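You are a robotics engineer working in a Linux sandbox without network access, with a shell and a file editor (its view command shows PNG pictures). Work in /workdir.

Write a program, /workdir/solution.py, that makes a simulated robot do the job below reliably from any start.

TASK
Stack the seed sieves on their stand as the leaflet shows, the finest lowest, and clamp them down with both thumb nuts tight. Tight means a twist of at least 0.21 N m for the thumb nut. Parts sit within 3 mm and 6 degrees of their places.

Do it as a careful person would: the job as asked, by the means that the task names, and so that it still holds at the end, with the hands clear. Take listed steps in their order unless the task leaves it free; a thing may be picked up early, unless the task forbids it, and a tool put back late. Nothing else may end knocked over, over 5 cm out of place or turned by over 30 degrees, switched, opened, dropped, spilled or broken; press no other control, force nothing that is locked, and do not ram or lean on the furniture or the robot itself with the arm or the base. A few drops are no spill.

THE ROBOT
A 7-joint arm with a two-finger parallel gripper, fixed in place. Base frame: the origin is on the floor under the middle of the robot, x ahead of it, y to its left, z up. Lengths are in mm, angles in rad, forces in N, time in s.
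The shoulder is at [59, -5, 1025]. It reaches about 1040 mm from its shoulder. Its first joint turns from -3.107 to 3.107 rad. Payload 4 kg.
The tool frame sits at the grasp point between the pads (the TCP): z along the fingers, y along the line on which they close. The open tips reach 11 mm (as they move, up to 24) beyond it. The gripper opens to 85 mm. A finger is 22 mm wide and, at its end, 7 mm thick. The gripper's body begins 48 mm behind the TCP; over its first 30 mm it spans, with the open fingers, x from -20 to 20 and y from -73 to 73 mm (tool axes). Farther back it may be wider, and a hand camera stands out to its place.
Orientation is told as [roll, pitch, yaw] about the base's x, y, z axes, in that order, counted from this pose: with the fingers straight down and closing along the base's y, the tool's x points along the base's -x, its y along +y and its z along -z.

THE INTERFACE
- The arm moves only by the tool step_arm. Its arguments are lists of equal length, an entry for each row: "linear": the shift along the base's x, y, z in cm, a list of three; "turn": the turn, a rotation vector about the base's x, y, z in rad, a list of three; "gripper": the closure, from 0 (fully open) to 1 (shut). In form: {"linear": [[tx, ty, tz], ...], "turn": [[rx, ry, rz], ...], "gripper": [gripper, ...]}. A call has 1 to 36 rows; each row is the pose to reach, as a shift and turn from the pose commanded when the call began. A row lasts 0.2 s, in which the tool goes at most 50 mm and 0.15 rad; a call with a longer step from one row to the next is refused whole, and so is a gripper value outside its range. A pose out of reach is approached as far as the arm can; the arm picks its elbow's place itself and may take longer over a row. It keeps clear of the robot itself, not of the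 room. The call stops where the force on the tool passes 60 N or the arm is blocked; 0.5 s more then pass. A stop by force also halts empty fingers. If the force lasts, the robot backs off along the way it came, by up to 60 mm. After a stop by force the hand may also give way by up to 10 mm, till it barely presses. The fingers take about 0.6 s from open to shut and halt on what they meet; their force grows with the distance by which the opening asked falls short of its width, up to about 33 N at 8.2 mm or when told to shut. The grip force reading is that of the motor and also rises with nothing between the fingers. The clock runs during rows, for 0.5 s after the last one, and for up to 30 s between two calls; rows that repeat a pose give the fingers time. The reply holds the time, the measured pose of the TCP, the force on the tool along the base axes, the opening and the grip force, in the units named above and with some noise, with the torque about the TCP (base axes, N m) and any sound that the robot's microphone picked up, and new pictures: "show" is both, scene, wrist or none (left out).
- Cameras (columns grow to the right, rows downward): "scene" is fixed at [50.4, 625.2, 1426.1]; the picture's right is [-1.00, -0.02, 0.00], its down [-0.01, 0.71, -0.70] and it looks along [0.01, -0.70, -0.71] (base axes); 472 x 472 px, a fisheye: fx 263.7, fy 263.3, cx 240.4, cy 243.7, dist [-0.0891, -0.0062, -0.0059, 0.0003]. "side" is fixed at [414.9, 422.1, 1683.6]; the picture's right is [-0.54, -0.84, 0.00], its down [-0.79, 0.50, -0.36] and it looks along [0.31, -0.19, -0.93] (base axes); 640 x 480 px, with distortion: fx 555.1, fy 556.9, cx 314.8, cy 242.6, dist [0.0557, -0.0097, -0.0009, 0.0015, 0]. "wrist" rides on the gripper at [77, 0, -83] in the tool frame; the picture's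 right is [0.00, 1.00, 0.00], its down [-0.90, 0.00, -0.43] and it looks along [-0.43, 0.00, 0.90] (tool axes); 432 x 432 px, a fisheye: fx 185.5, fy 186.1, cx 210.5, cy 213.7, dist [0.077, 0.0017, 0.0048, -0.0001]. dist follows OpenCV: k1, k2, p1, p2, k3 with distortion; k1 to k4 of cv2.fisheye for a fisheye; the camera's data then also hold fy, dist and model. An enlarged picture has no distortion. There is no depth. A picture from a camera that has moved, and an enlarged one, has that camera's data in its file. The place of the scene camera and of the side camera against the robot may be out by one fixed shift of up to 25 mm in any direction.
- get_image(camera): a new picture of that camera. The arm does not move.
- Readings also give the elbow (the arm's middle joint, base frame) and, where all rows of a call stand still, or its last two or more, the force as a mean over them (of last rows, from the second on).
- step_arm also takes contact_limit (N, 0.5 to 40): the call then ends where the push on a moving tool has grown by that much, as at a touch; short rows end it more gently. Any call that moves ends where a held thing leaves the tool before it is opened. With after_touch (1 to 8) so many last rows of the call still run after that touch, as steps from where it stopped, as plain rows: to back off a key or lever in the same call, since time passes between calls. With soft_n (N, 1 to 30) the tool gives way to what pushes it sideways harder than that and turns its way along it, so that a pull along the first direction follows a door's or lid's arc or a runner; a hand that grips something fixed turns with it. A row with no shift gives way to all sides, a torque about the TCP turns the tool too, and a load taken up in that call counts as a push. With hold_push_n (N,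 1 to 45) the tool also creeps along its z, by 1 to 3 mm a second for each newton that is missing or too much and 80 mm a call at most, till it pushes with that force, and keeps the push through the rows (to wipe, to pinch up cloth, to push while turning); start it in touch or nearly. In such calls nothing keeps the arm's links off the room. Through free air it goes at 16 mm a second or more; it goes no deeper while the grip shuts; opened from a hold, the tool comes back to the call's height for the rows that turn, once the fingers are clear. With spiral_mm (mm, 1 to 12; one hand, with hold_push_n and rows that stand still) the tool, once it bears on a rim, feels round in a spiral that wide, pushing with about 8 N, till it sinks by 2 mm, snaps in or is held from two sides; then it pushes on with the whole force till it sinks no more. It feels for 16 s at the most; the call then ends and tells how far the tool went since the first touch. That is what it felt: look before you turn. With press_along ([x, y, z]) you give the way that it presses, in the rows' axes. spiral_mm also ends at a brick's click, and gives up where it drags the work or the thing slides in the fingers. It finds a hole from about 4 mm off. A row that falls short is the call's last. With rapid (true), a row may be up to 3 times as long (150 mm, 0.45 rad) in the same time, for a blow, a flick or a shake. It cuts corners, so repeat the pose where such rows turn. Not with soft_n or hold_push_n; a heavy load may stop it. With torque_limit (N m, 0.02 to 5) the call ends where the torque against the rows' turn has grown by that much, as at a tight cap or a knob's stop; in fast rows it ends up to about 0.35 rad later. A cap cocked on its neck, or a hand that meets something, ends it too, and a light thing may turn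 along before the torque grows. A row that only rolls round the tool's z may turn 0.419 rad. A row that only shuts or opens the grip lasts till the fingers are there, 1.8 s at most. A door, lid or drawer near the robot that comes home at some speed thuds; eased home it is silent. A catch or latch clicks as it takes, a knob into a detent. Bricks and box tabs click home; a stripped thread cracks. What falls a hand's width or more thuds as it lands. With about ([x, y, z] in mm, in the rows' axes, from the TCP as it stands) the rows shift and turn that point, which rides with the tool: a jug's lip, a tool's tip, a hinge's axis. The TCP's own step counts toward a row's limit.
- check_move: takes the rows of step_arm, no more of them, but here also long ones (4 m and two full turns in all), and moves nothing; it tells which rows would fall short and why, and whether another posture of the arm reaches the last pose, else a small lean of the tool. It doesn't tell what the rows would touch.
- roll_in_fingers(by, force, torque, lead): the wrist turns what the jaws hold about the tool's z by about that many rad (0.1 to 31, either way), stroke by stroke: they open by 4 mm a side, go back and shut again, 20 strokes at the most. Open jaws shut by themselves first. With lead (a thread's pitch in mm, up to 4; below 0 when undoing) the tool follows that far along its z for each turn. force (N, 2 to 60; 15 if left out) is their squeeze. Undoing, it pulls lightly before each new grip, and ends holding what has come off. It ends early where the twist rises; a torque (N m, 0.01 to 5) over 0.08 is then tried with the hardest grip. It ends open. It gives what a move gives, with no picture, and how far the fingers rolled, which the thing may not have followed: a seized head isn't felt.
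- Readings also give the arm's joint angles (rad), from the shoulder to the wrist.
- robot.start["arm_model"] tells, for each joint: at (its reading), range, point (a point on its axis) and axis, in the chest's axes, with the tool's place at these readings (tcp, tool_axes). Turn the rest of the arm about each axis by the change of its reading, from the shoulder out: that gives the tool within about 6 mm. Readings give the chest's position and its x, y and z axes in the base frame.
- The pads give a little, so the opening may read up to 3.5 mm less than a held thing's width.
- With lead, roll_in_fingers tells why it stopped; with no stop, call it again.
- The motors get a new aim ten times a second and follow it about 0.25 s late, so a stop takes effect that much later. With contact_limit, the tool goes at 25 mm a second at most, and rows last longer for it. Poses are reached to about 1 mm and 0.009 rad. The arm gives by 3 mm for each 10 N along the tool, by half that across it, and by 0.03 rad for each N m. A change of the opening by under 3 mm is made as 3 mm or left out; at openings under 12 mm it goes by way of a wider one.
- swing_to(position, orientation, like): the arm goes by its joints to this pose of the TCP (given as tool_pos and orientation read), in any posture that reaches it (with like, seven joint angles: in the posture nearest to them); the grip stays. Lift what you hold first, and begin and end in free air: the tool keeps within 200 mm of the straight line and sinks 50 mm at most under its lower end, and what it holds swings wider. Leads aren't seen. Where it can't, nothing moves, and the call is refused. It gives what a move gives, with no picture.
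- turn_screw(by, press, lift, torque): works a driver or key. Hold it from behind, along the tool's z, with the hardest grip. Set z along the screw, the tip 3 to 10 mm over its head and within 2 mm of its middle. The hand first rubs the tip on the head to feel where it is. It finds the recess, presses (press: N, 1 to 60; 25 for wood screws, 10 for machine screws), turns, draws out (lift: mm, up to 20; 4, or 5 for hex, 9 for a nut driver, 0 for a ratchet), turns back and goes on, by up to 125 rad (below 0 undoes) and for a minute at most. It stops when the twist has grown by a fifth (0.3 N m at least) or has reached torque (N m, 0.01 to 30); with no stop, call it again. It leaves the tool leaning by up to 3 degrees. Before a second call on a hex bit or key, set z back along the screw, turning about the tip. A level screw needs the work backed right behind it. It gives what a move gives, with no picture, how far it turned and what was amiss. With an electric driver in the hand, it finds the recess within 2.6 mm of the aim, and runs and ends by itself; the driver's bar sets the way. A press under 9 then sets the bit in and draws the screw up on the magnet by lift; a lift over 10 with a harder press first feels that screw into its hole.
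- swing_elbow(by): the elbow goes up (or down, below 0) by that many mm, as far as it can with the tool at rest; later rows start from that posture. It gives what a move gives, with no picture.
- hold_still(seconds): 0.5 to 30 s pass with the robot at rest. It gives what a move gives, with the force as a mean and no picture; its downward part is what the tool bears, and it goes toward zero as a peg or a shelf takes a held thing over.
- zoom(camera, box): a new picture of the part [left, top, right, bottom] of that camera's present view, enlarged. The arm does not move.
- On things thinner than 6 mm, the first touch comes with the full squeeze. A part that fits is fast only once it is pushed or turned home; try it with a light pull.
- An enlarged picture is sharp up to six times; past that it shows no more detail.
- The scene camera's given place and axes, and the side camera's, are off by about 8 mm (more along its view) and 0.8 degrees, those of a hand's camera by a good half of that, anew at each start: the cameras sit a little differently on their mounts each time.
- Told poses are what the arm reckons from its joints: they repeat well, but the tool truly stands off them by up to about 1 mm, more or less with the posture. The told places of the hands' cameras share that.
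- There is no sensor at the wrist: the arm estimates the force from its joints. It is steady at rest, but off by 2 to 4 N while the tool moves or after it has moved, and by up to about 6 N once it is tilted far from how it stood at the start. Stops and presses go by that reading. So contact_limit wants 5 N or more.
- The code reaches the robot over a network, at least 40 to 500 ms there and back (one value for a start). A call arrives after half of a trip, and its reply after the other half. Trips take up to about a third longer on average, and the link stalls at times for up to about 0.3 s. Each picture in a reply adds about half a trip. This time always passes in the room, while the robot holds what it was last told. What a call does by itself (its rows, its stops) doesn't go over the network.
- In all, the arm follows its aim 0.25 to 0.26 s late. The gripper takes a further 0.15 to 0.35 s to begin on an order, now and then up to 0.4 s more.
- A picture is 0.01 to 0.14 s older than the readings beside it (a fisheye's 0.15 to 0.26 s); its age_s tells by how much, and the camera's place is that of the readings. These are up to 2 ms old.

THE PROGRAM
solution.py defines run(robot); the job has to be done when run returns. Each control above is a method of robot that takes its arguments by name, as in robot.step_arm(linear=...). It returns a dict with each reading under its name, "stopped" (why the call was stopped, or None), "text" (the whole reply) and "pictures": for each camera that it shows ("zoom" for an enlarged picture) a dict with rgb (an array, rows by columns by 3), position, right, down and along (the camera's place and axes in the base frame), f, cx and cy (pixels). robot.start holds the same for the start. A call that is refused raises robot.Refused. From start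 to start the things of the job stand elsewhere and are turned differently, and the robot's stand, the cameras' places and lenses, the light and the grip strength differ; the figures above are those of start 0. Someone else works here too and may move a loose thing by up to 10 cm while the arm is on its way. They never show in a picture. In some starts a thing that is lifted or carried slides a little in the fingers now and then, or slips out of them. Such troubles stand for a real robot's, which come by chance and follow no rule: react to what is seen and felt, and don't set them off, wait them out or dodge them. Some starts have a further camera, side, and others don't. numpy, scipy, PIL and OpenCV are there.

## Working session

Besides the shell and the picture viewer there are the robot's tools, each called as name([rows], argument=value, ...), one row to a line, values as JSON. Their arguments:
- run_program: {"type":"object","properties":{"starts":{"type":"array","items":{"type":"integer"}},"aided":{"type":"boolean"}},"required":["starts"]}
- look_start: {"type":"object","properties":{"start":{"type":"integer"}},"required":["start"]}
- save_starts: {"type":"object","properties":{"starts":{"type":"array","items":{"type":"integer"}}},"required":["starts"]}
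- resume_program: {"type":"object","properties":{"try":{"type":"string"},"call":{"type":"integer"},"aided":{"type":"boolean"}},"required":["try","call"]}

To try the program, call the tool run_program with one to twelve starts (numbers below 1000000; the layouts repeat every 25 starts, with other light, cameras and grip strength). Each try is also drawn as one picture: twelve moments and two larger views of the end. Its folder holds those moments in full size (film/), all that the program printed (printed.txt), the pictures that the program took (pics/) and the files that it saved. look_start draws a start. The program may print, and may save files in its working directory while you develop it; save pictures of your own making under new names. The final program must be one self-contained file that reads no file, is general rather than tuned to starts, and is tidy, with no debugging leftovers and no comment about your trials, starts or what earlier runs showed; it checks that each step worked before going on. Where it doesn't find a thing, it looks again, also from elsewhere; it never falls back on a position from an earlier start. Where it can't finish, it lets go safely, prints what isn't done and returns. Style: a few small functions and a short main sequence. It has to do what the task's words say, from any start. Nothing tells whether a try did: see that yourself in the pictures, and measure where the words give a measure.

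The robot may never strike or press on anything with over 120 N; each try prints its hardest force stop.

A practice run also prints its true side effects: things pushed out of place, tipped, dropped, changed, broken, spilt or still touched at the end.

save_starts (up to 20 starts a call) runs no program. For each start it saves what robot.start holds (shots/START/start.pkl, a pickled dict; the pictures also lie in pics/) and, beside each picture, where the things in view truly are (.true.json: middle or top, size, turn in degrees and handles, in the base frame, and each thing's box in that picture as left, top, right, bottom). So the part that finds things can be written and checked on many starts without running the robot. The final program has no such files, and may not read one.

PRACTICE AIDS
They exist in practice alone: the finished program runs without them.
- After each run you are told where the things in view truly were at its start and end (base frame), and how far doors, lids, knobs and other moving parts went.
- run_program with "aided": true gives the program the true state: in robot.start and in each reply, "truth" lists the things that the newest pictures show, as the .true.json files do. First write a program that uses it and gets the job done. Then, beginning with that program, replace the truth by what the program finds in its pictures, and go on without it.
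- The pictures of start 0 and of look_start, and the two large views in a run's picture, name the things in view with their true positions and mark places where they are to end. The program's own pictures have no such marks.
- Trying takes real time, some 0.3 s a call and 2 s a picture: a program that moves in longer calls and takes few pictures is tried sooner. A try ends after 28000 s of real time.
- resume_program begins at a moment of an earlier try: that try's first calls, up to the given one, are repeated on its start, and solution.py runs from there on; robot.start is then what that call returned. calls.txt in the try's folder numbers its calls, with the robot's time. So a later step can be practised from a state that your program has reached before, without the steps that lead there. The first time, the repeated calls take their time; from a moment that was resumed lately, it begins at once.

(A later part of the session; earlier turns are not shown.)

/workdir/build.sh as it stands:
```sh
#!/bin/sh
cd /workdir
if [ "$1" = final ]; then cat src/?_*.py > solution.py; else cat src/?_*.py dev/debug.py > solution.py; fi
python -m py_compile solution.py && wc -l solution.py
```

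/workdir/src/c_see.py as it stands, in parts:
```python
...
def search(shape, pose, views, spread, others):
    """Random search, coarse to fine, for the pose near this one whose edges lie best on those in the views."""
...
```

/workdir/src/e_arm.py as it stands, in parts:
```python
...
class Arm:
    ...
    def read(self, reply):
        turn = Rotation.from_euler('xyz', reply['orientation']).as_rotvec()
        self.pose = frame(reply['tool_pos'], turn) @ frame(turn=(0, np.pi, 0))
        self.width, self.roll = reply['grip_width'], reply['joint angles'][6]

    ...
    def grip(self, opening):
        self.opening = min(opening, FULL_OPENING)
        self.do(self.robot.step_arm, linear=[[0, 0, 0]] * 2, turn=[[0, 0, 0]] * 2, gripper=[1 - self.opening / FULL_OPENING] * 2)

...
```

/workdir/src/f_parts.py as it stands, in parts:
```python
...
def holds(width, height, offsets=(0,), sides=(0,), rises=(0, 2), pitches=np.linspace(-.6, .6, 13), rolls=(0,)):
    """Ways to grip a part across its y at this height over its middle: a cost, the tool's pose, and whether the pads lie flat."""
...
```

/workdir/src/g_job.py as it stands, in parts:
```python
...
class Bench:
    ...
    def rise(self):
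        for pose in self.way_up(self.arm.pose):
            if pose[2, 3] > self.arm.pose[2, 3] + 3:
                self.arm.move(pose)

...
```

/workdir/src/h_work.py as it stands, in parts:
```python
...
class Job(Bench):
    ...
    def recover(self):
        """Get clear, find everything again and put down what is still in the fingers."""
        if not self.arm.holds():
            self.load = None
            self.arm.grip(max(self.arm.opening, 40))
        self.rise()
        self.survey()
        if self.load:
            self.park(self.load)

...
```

```bash
cd /workdir && cat runs/016_start101/log.txt | cut -c1-200; cat runs/016_start101/printed.txt
```

```text
[  6    15] RECOVER j [ 0.6  0.3 -0.1  1.3  0.   1.3 -0. ]
[ 55    60] mount [-4.9  3.5  8.6  0.1  0.1  0. ] stand [678.9 139.8 749.3  -0.   -0.  -90.1]
[ 55    60] survey 25s [('catch', [604.0, 275.0, 764.0]), ('blue ', [748.0, -50.0, 764.0]), ('green', [600.0, 376.0, 763.0]), ('yello', [611.0, 13.0, 763.0]), ('red s', [751.0, 348.0, 763.0]), ('lid',
[ 55    60] ADVANCE catch pan j [-0.1  1.  -0.2  0.4 -0.3  1.8  0.7]
[ 59    84]   fit#1 inspect PAN q 0.79 moved [ 0.2 -0.4  1.  -0.1  0.2 -0. ] tilt 0.2 err [-0.4 -0.6  0.6] true tilt 0 catch pan
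[ 59    84]   off place [-134.5  -75.5  -15.8]
[ 59    84]   hold [ 0.   0.  21.2 -0.   0.   0. ] flat True 0s
[ 63    96]   fit#2 pick PAN q 0.83 moved [ 0.1  0.1 -0.5 -0.  -0.1 -0.9] tilt 0.3 err [-0.3 -0.6  0. ] true tilt 0 catch pan
[ 66   105]     step_arm stopped in row 5: the held thing left the tool; the commanded pose is    [603.7, 273.9, 939.0] F [0.3, 0.0, -0.3] w 21.2
[ 66   105] !!! TROUBLE in pick stopped in row 5: the held thing left the tool; the commanded pose is now the measured one
[ 66   105] RECOVER j [ 0.5  0.8 -0.   1.   0.   1.3  0. ]
[ 95   118] survey 20s [('blue ', [748.0, -50.0, 764.0]), ('green', [600.0, 376.0, 762.0]), ('yello', [611.0, 13.0, 763.0]), ('red s', [751.0, 347.0, 764.0]), ('lid', [637.0, -75.0, 761.0]), ('clamp',
[ 95   118] PARK catch pan j [ 0.4  0.9  0.1  0.4 -0.   1.7  0. ]
[ 98   150]     step_arm stopped in row 5: the force on the tool changed by as much as was aske   [582.8, 267.0, 803.5] F [-0.6, -0.7, 1.8] w 0.0
[100   154] ADVANCE catch pan j [ 0.5  0.7  0.   1.  -0.   1.4  0.1]
[104   160]   fit#3 inspect PAN q 0.90 moved [19.2  9.3  0.8  0.1 -0.   0.7] tilt 0.1 err [-0.1 -0.4  0.7] true tilt 0 catch pan
[104   160]   off place [-144.7  -84.5  -15.2]
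[104   160]   hold [ 0.   0.  21.2 -0.   0.   0. ] flat True 0s
[108   174]   fit#4 pick PAN q 0.18 moved [ 3.  -0.6  0.2 -5.1  3.   1.4] tilt 5.8 err [-48.3  24.6   0.9] true tilt 0 catch pan
[108   174] !!! TROUBLE in pick it is not where it was
[108   174] RECOVER j [ 0.5  0.9  0.   1.2 -0.   1.1  0.1]
[138   189] survey 33s [('catch', [647.0, 260.0, 764.0]), ('blue ', [748.0, -50.0, 764.0]), ('green', [600.0, 376.0, 763.0]), ('yello', [611.0, 14.0, 763.0]), ('red s', [751.0, 347.0, 763.0]), ('lid',
[138   189] ADVANCE catch pan j [ 0.4  0.8  0.1  0.7 -0.1  1.5  0. ]
[142   228]   fit#5 inspect PAN q 0.94 moved [-0.4 -0.4  0.9 -0.1  1.1  0.1] tilt 0.1 err [ 0.4 -1.   0.4] true tilt 0 catch pan
[142   228]   off place [-120.2  -33.   -15.6]
[142   228]   hold [ 0.   0.  21.2 -0.   0.   0. ] flat True 0s
[146   238]   fit#6 pick PAN q 0.88 moved [-0.  -0.1 -0.2  0.1 -0.2  0.7] tilt 0.2 err [ 0.3 -0.9  0.2] true tilt 0 catch pan
[149   248]   width 57.6 force 34.7
[150   248]   fit#7 inspect_load PAN q 0.81 moved [ 0.2  0.  -1.  -0.2  0.3 -1.4] tilt 0.1 err [ 0.1 -0.  -0.1] true tilt 0 catch pan
[150   248]   over target [-120.8  -33.   189.1] F [-0.6, -0.1, -1.0]
[154   250]   fit#8 check_stand STAND q 0.83 moved [-0.  -0.2  0.   0.1 -0.1 -0.1] tilt 0.1 
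[156   258]   fit#9 inspect_load PAN q 0.81 moved [-0.7 -0.4  0.3 -0.1  0.  -1.7] tilt 0.2 err [-0.6 -0.7 -0.2] true tilt 0 catch pan
[156   258]   over target [-1.4 -0.1 14.5] F [0.0, 1.2, 1.3]
[161   268]     step_arm stopped in row 20: the force on the tool changed by as much as was ask   [677.8, 139.6, 802.3] F [0.4, 0.4, 0.7] w 57.6
[162   268]   fit#10 inspect_load PAN q 0.82 moved [-0.6 -0.7  0.2 -0.2 -0.  -2.3] tilt 0.3 err [ 0.3 -0.6 -0.5] true tilt 0 catch pan
[162   268]   over target [-0.7 -0.4  0.3] F [0.4, 0.4, 0.7]
[164   272] ADVANCE catch pan j [ 0.2  0.9  0.   0.7 -0.   1.5  0.5]
[168   279]   fit#11 inspect PAN q 0.92 moved [-0.9 -1.4 -0.2  0.1  0.2  0.2] tilt 0.2 err [-0.5 -0.2  0.2] true tilt 0 catch pan
[168   279]   off place [ 0.9 -0.3  0.2]
[168   279] ADVANCE blue sieve j [ 0.2  0.9 -0.1  0.7  0.1  1.5  1. ]
[172   289]   fit#12 inspect SIEVE q 0.98 moved [ 0.1  0.4 -0.7 -0.2  0.1  0. ] tilt 0.6 err [-0.4 -0.5 -0.3] true tilt 0 blue sieve
[172   289]   off place [189.8  70.7 -40.3]
[172   289]   hold [ 0.   0.  21.2 -0.   0.   0. ] flat True 0s
[177   301]   fit#13 pick SIEVE q 0.94 moved [-0.1  0.4  0.8  0.6 -0.3  2.6] tilt 0.3 err [ 0.  -0.4  0.5] true tilt 0 blue sieve
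[181   311]   width 57.2 force 34.9
[182   311]   fit#14 inspect_load SIEVE q 0.92 moved [-0.2 -0.6  0.1 -0.5 -0.9 -0.9] tilt 0.3 err [ 0.1 -0.6 -0.2] true tilt 0 blue sieve
[182   311]   over target [188.3  54.9 164.5] F [-0.1, -0.2, -1.3]
[186   314]   fit#15 check_stand STAND q 0.84 moved [ 0.2  0.3 -0.3  0.1 -0.   0.1] tilt 0.1 
[188   322]   fit#16 inspect_load SIEVE q 0.90 moved [-0.7 -0.7 -5.6  0.5  0.2  2.6] tilt 0.3 err [-0.2 -1.1 -0.1] true tilt 0 blue sieve
[188   322]   over target [ 0.4 -0.1  7.8] F [1.1, 1.8, 0.1]
[194   332]   fit#17 inspect_load SIEVE q 0.88 moved [-0.5 -0.4  0.1 -0.1  0.   0.2] tilt 0.3 err [ 0.1 -0.8  0.2] true tilt 0 blue sieve
[194   332]   over target [0.6 0.1 0.3] F [-2.6, 0.4, 4.2]
[196   335] ADVANCE blue sieve j [ 0.3  0.9  0.1  0.7 -0.1  1.6  0.5]
[200   343]   fit#18 inspect SIEVE q 0.96 moved [-0.7 -0.4  0.1 -0.2  0.4  0.1] tilt 0.2 err [-0.1 -1.   0.1] true tilt 0 blue sieve
[200   343]   off place [ 1.4 -0.1  0.4]
[200   343] ADVANCE green sieve j [ 0.2  0.9  0.   0.7 -0.   1.5  1. ]
[204   351]   fit#19 inspect SIEVE q 0.94 moved [ 0.4 -0.5  1.7 -0.6 -0.1  0. ] tilt 0.4 err [-0.2 -0.5  0.5] true tilt 0 green sieve
[204   351]   off place [-235.9  -79.9  -63.2]
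[204   351]   hold [ 0.   0.  21.2 -0.   0.   0. ] flat True 0s
[208   362]   fit#20 pick SIEVE q 0.94 moved [ 0.1 -0.3 -0.3 -0.1  0.3 -4.9] tilt 0.3 err [-0.5 -0.6  0.3] true tilt 0 green sieve
[211   372]   width 57.6 force 35.0
[212   372]   fit#21 inspect_load SIEVE q 0.93 moved [ 0.5 -0.3 -0.1  0.1 -0.6 -3.1] tilt 0.1 err [-0.5 -0.  -0.4] true tilt 0 green sieve
[212   372]   over target [-237.1  -78.9  142. ] F [-1.2, 0.1, -0.4]
[216   375]   fit#22 check_stand STAND q 0.83 moved [-0.4 -0.1  0.2  0.1 -0.  -0.1] tilt 0.1 
[218   382]   fit#23 inspect_load SIEVE q 0.88 moved [-0.7 -0.5  0.6 -0.1 -0.2 -1.6] tilt 0.4 err [-0.  -0.4 -0.4] true tilt 0 green sieve
[218   382]   over target [-0.7  0.3 13.2] F [0.5, -0.1, 0.8]
[224   391]   fit#24 inspect_load SIEVE q 0.87 moved [-0.8 -0.5  0.  -0.  -0.1 -0.8] tilt 0.1 err [-0.1 -1.   0.2] true tilt 0 green sieve
[224   391]   over target [-0.1  0.2  0.2] F [-1.1, 0.2, 4.6]
[226   395] ADVANCE green sieve j [ 0.3  0.9  0.1  0.7 -0.1  1.6  0.6]
[230   403]   fit#25 inspect SIEVE q 0.95 moved [-1.1 -0.6 -0.1 -0.2  0.5  0. ] tilt 0.5 err [-0.2 -0.2  0. ] true tilt 0 green sieve
[230   403]   off place [ 1.  -0.2  0.1]
[230   403] ADVANCE yellow sieve j [ 0.2  0.9  0.1  0.7 -0.1  1.5  1. ]
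[234   412]   fit#26 inspect SIEVE q 0.94 moved [ 1.   0.5  1.7  0.3 -3.7  0. ] tilt 0.3 err [-0.3 -0.5  0.4] true tilt 0 yellow sieve
[234   412]   off place [127.6 -66.9 -87.5]
[234   412]   hold [ 0.   0.  21.2 -0.   0.   0. ] flat True 0s
[238   423]   fit#27 pick SIEVE q 0.89 moved [-0.2  0.2 -0.   0.7 -0.   0.8] tilt 0.4 err [-0.2 -0.3  0.4] true tilt 0 yellow sieve
[241   432]   width 58.0 force 34.9
[242   432]   fit#28 inspect_load SIEVE q 0.89 moved [-0.2 -0.4 -1.1 -0.2 -0.4 -0.2] tilt 0.3 err [-0.3 -1.1 -0.2] true tilt 0 yellow sieve
[242   432]   over target [127.6 -65.9 116. ] F [-0.2, -0.3, -0.3]
[246   435]   fit#29 check_stand STAND q 0.85 moved [ 0.4 -0.2 -0.1  0.1 -0.1  0. ] tilt 0.1 
[248   441]   fit#30 inspect_load SIEVE q 0.91 moved [-0.6 -0.5  0.2  0.2  0.2  1.7] tilt 0.7 err [-0.3 -0.6  0.2] true tilt 1 yellow sieve
[248   441]   over target [ 0.3 -0.2 13.1] F [-0.2, 0.5, -0.4]
[251   448]   fit#31 inspect_load SIEVE q 0.90 moved [-0.9 -0.4 -0.1 -0.2  0.1  1. ] tilt 0.1 err [ 0.2 -0.9  0.2] true tilt 0 yellow sieve
[251   448]   over target [-0.6  0.7  0.6] F [-1.0, 2.7, 3.1]
[253   451] ADVANCE yellow sieve j [ 0.3  0.9  0.1  0.7 -0.1  1.5  0.7]
[257   459]   fit#32 inspect SIEVE q 0.97 moved [-0.7 -0.6  0.1 -0.1  0.3  0.1] tilt 0.1 err [-0.5 -0.9  0.5] true tilt 0 yellow sieve
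[257   459]   off place [0.3 0.6 0.6]
[257   459] ADVANCE red sieve j [ 0.2  0.9  0.1  0.7 -0.1  1.5  1. ]
[261   468]   fit#33 inspect SIEVE q 0.87 moved [ 0.2 -0.7  2.   0.3  0.8 -0. ] tilt 0.2 err [-0.4 -0.7  1. ] true tilt 0 red sieve
[261   468]   off place [-208.1   71.  -110.8]
[261   468]   hold [ -2.6   0.   20.9  -0.  -11.5  -0. ] flat True 0s
[266   480]   fit#34 pick SIEVE q 0.98 moved [-0.4  0.2 -0.9 -0.1 -0.2  1.4] tilt 0.4 err [-0.1 -0.3  0.2] true tilt 0 red sieve
[270   491]   width 58.0 force 34.9
[271   491]   fit#35 inspect_load SIEVE q 0.89 moved [ 0.2 -0.6 -1.6 -0.   0.4 -1.5] tilt 0.3 err [-0.1 -0.4 -0.1] true tilt 0 red sieve
[271   491]   over target [-195.1   46.3   93.9] F [-0.6, -0.4, -1.2]
[275   494]   fit#36 check_stand STAND q 0.89 moved [-0.3 -0.1  0.3 -0.  -0.1  0. ] tilt 0.1 
[277   499]   fit#37 inspect_load SIEVE q 0.94 moved [-0.8 -0.2  0.2 -0.1 -0.4 -1.8] tilt 0.3 err [-0.1 -0.2 -0. ] true tilt 0 red sieve
[277   499]   over target [-1.   0.3 14. ] F [-0.8, 1.9, 0.3]
[283   509]   fit#38 inspect_load SIEVE q 0.90 moved [-1.  -0.3 -0.   0.2  0.2 -1.2] tilt 0.4 err [-0.1 -0.7  0.3] true tilt 0 red sieve
[283   509]   over target [-0.5  0.3  0.1] F [-0.8, 0.3, 4.0]
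[285   512] ADVANCE red sieve j [ 0.2  0.7  0.1  1.  -0.2  1.3  1. ]
[289   521]   fit#39 inspect SIEVE q 0.96 moved [-0.9 -0.4  0.2 -0.9 -0.2 -0. ] tilt 0.6 err [-0.  -0.8  0.4] true tilt 0 red sieve
[289   521]   off place [0.5 0.2 0.3]
[289   521] ADVANCE lid j [ 0.3  0.9  0.1  0.7 -0.1  1.6  1. ]
[293   530]   fit#40 inspect LID q 0.79 moved [-0.2  0.8  0.6  0.6  0.1  0.5] tilt 0.2 err [-0.  -0.2  0.8] true tilt 0 sieve lid
[293   530]   off place [ 215.1  -40.1 -135.3]
[293   530]   hold [ 0.   0.  24.1 -0.   0.   0. ] flat True 0s
[297   543]   fit#41 pick LID q 0.94 moved [ 0.2 -0.1 -0.3  0.2 -0.1 -1. ] tilt 0.2 err [-0.1 -0.4  0.5] true tilt 0 sieve lid
[300   551]   width 25.6 force 34.7
[301   551]   fit#42 inspect_load LID q 0.87 moved [-0.6 -0.5 -0.4  0.2 -0.2  0.5] tilt 0.1 err [ 0.  -0.5  0.2] true tilt 0 sieve lid
[301   551]   over target [214.6 -39.5  69.2] F [-0.2, 1.4, -0.3]
[305   554]   fit#43 check_stand STAND q 0.87 moved [0.  0.6 0.3 0.1 0.  0.1] tilt 0.1 
[307   558]   fit#44 inspect_load LID q 0.83 moved [-0.6 -0.8 -0.1  0.2  0.4 -1.1] tilt 0.3 err [ 0.  -0.6  0.2] true tilt 0 sieve lid
[307   558]   over target [-0.6  0.1 13.8] F [-0.6, 0.6, 0.6]
[311   566]   fit#45 inspect_load LID q 0.84 moved [-0.3 -0.6  0.1 -0.3  0.  -2.2] tilt 0.3 err [-0.  -0.7  0.6] true tilt 0 sieve lid
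[311   566]   over target [-0.3 -0.   0.3] F [-1.2, 0.7, 3.7]
[313   569] ADVANCE lid j [ 0.3  0.9  0.4  0.7 -0.3  1.6  0.1]
[317   576]   fit#46 inspect LID q 0.88 moved [-0.5 -0.6 -0.8  0.1  0.3  0.1] tilt 0.2 err [-0.1 -0.7 -0.1] true tilt 0 sieve lid
[317   576]   off place [ 0.4 -0.5 -0.5]
[317   576] ADVANCE clamp bar j [ 0.3  0.9  0.2  0.7 -0.1  1.6  1.1]
[321   584]   fit#47 inspect BAR q 0.93 moved [-0.3  0.1  0.6  0.3  0.3 -0. ] tilt 4.5 err [ 0.5 -0.4  0. ] true tilt 0 clamp bar
[321   584]   off place [  -0.   110.2 -151.4]
[321   584]   hold [ 0.   0.  20.7 -0.   0.   0. ] flat True 3s
[326   599]   fit#48 pick BAR q 0.98 moved [-0.2 -0.7 -0.1 -4.1 -0.1 -0. ] tilt 0.5 err [-0.2 -0.2 -0.1] true tilt 0 clamp bar
[330   608]   width 24.4 force 35.0
[331   608]   fit#49 inspect_load BAR q 0.98 moved [-0.8 -0.1 -0.6  2.7  0.6 -0.1] tilt 1.8 err [-0.2 -0.7 -1.4] true tilt 0 clamp bar
[331   608]   over target [ 6.6 75.3 43.9] F [-0.5, 0.6, -1.2]
[335   610]   fit#50 check_stand STAND q 0.74 moved [-0.3 -0.2  0.4  0.2 -0.  -0.1] tilt 0.2 
[337   613]   fit#51 inspect_load BAR q 0.96 moved [-0.5  0.1 -0.  -1.6 -0.  -0.1] tilt 1.8 err [ 0.3 -0.8 -0.7] true tilt 2 clamp bar
[337   613]   over target [-0.1  0.1 31. ] F [0.8, 0.0, -0.4]
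[343   622]   fit#52 inspect_load BAR q 0.95 moved [-0.4  0.2  0.6 -0.3 -0.3 -0.1] tilt 0.5 err [-0.5 -0.6  0. ] true tilt 0 clamp bar
[343   622]   over target [-0.1  0.5 -0.7] F [-0.5, -0.2, 1.3]
[345   625] ADVANCE clamp bar j [ 0.3  0.8  0.3  0.8 -0.2  1.5  1.5]
[349   634]   fit#53 inspect BAR q 0.86 moved [-0.9 -0.1 -0.8 -0.9  0.6  0.1] tilt 1.4 err [-0.3 -0.8 -0.7] true tilt 0 clamp bar
[349   634]   off place [ 0.8  0.6 -1.5]
[349   634] ADVANCE first thumb nut j [ 0.3  0.9  0.4  0.7 -0.3  1.6  1.1]
[353   643]   fit#54 inspect NUT q 0.68 moved [-0.3 -0.1  2.3 -2.3  0.6  0. ] tilt 1.4 err [-0.3 -0.2  2.6] true tilt 0 thumb nut
[353   643]   off place [ 159.9   92.8 -171.2]
[353   643]   hold [ 0.   0.  19.1 -0.   0.   0. ] flat True 1s
[358   660]   fit#55 pick NUT q 0.85 moved [ 0.2 -0.  -2.6  0.  -1.4 -1. ] tilt 0.7 err [-0.4 -0.4 -0.1] true tilt 0 thumb nut
[362   670]   width 27.6 force 35.6
[363   670]   fit#56 inspect_load NUT q 0.71 moved [-0.5 -0.4 -3.5 -1.2 -0.5  2. ] tilt 0.7 err [-0.7 -0.8 -1.6] true tilt 0 thumb nut
[363   670]   over target [162.1  56.9  20.3] F [-1.2, 0.2, -1.7]
[368   673]   fit#57 check_stand STAND q 0.79 moved [-0.1  0.  -0.7  0.2  0.1 -0.1] tilt 0.2 
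[370   675]   fit#58 inspect_load NUT q 0.73 moved [-0.3 -0.8  0.5  0.6 -0.  -0.2] tilt 0.5 err [-0.7 -0.9 -0.7] true tilt 1 thumb nut
[370   675]   over target [-0.1  0.2 12.6] F [0.8, 2.3, -0.4]
[375   685]     step_arm stopped in row 21: the force on the tool changed by as much as was ask   [679.3, 196.1, 959.2] F [-0.2, 1.4, -0.4] w 27.2
[376   685]   fit#59 inspect_load NUT q 0.84 moved [-0.6 -0.5  0.2  0.4 -0.  -1.6] tilt 0.7 err [-0.3 -0.2 -0.7] true tilt 0 thumb nut
[376   685]   over target [-0.4 -0.3 -0.6] F [-0.2, 1.4, -0.4]
[378   688] ADVANCE first thumb nut j [ 0.4  1.   0.6  0.6 -0.5  1.7  0.2]
[382   695]   fit#60 inspect NUT q 0.75 moved [-0.4 -0.5  0.3 -0.4 -0.1  0.1] tilt 0.3 err [-0.1 -0.1 -0.7] true tilt 0 thumb nut
[382   695]   off place [ 0.1 -0.6  7.2]
[382   695] TIGHTEN first thumb nut j [ 0.4  0.9  0.4  0.6 -0.3  1.6  1.1]
[387   702]   fit#61 check_stand STAND q 0.83 moved [-0.   0.2  0.3  0.1  0.1  0. ] tilt 0.2 
[393   773]     roll_in_fingers   15.533 [679.6, 196.1, 954.3] F [-0.1, 0.7, 0.0] w 41.2
[394   845]     roll_in_fingers   15.708 [679.8, 196.5, 952.4] F [-0.4, -0.4, -0.3] w 41.2
[395   894]     roll_in_fingers the twist at the wrist rose to the torque asked for  6.51 [679.6, 196.3, 951.5] F [0.8, -0.4, 0.6] w 41.2
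[396   906]     roll_in_fingers the twist at the wrist rose to the torque asked for  0.017 [679.5, 196.3, 951.4] F [-1.7, -1.1, 0.0] w 41.2
[401   913]   fit#62 inspect NUT q 0.79 moved [ 0.1 -0.2 -0.3 -0.1 -0.1  0.1] tilt 0.2 err [-0.6 -0.1  0.1] true tilt 0 thumb nut
[401   913]   off place [ 0.1 -0.2 -0.3]
[401   913] ADVANCE second thumb nut j [ 0.2  0.9 -0.2  0.6  0.2  1.6  0.9]
[405   922]   fit#63 inspect NUT q 0.74 moved [ 0.3  0.1  1.1  0.3 -0.1  0.3] tilt 0.8 err [ 0.1 -0.4  1.5] true tilt 0 thumb nut
[405   922]   off place [ -54.1 -109.2 -171.9]
[405   922]   hold [ 0.   0.  19.1 -0.   0.   0. ] flat True 1s
[409   937]   fit#64 pick NUT q 0.73 moved [-0.1  0.1 -0.7 -0.  -1.4 -1.9] tilt 1.3 err [ 0.2 -0.3  0.8] true tilt 0 thumb nut
[412   946]   width 27.6 force 34.5
[413   946]   fit#65 inspect_load NUT q 0.70 moved [-0.9 -0.2 -2.5  1.5  1.8  1.8] tilt 1.3 err [-0.1 -0.5 -1. ] true tilt 0 thumb nut
[413   946]   over target [ -53.8 -109.1   22.4] F [1.0, 0.4, -1.6]
[417   948]   fit#66 check_stand STAND q 0.73 moved [ 0.4  0.2 -0.8  0.2 -0.1 -0. ] tilt 0.2 
[419   950]   fit#67 inspect_load NUT q 0.74 moved [-0.6 -0.6  0.2 -1.   0.1  0.9] tilt 0.9 err [-0.7 -0.4 -0.9] true tilt 1 thumb nut
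[419   950]   over target [ 0.3  0.5 13. ] F [0.6, 1.6, 0.7]
[424   959]     step_arm stopped in row 17: the force on the tool changed by as much as was ask   [678.7, 84.5, 958.3] F [0.3, -0.4, 1.6] w 27.6
[425   959]   fit#68 inspect_load NUT q 0.81 moved [-0.2 -0.7  0.1 -0.1  0.1 -2.2] tilt 0.3 err [ 0.1 -0.2 -0.7] true tilt 0 thumb nut
[425   959]   over target [-0.8  0.   0.4] F [0.3, -0.4, 1.6]
[427   962] ADVANCE second thumb nut j [ 0.1  0.8  0.   0.9  0.   1.4 -0. ]
[431   969]   fit#69 inspect NUT q 0.82 moved [-0.2 -0.6 -0.1 -0.3 -0.6  0. ] tilt 0.3 err [ 0.1 -0.2 -0.6] true tilt 0 thumb nut
[431   969]   off place [-0.2 -0.1  7.8]
[431   969] TIGHTEN second thumb nut j [ 0.1  0.8 -0.2  0.8  0.1  1.5  0.9]
[436   974]   fit#70 check_stand STAND q 0.68 moved [ 0.2  0.1  0.2  0.2 -0.1  0.1] tilt 0.2 
[442  1044]     roll_in_fingers   15.533 [679.2, 84.5, 954.7] F [-0.7, 0.7, -0.2] w 41.2
[443  1116]     roll_in_fingers   15.708 [679.4, 84.2, 951.7] F [-0.9, 0.6, 0.0] w 41.2
[444  1165]     roll_in_fingers the twist at the wrist rose to the torque asked for  6.301 [679.4, 84.5, 950.5] F [-0.4, 0.2, 0.9] w 41.2
[445  1177]     roll_in_fingers the twist at the wrist rose to the torque asked for  0.017 [679.4, 84.4, 950.6] F [0.1, -0.4, -0.2] w 41.2
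[450  1185]   fit#71 inspect NUT q 0.87 moved [-0.3 -0.4  0.  -0.5  0.1  0. ] tilt 0.5 err [ 0.1 -0.2 -0.2] true tilt 0 thumb nut
[450  1185]   off place [-0.3 -0.4  0. ]
[450  1185] END cpu 116
catch pan: stopped in row 5: the held thing left the tool; the commanded pose is now the measured one
catch pan: it is not where it was
The sieves are stacked and both thumb nuts are tight.
```

View /workdir/runs/016_start101/film.png

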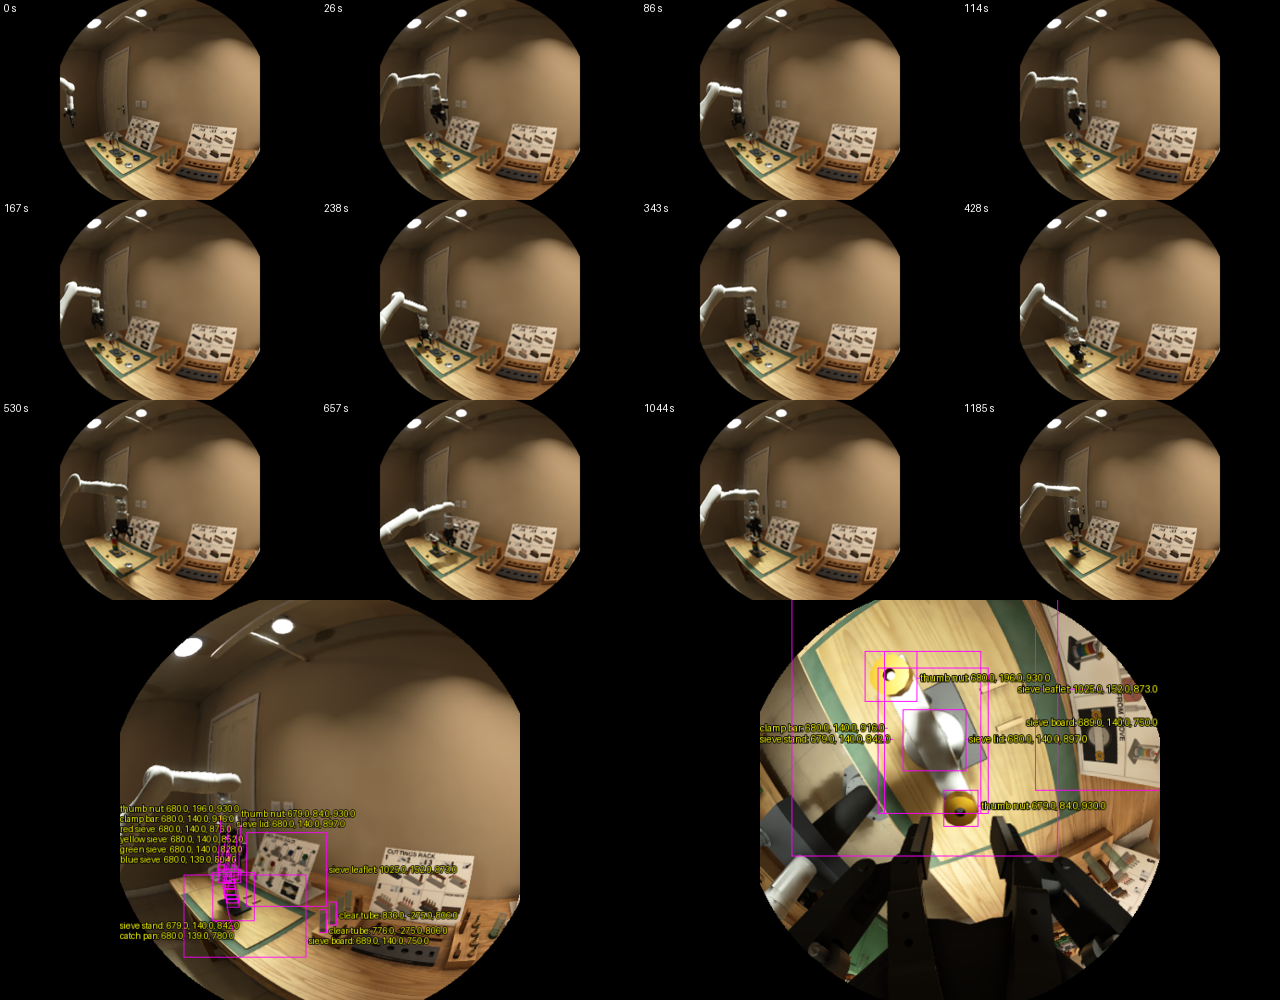

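```bash
cd /workdir && python - <<'E'
import re
p='src/h_work.py'; s=open(p).read()
s=s.replace('''        if not self.arm.holds():
            self.load = None
            self.arm.grip(max(self.arm.opening, 40))
        self.rise()''','''        self.arm.grip(self.arm.opening)
        if not self.arm.holds():
            self.load = None
            self.arm.grip(max(self.arm.opening, 40))
        self.rise()''')
open(p,'w').write(s)
E
./build.sh
cat > dev/sumlog.py <<'E'
import sys,glob,re
import numpy as np
for d in sorted(sum([glob.glob(f'/workdir/runs/{a}') for a in sys.argv[1:]],[])):
    L=open(d+'/log.txt').read().splitlines()
    print('==',d.split('/')[-1], L[-1][:40])
    qs={}; cur=''
    for l in L:
        m=re.search(r'fit#(\d+) (\w+) (\w+) q ([\d.]+)',l)
        if 'ADVANCE' in l: cur=l.split('ADVANCE')[1].split(' j ')[0].strip()
        if m:
            q=float(m[4]); e=re.search(r'err \[(.*?)\]',l)
            e=np.array(e[1].split(),float) if e else np.zeros(3)
            if q<.62 or np.abs(e[:2]).max()>1.8 or abs(e[2])>2.8: print('  ',l[:170])
        elif re.search('TROUBLE|PARK|Traceback|Error|flat False',l): print('  ',cur,l[:170])
        elif 'roll_in' in l: qs.setdefault(cur[:6],[]).append(re.sub(r'the twist at the wrist rose to the torque asked for','T',l.split('roll_in_fingers')[1].split('[')[0]).split())
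        elif re.search(r'\]\s+(step_arm|swing)',l) and 'changed by as much' not in l: print('  ',cur,l[:200])
    print('   rolls',{k:' | '.join(' '.join(x) for x in v) for k,v in qs.items()})
E
```

```text
1114 solution.py
```

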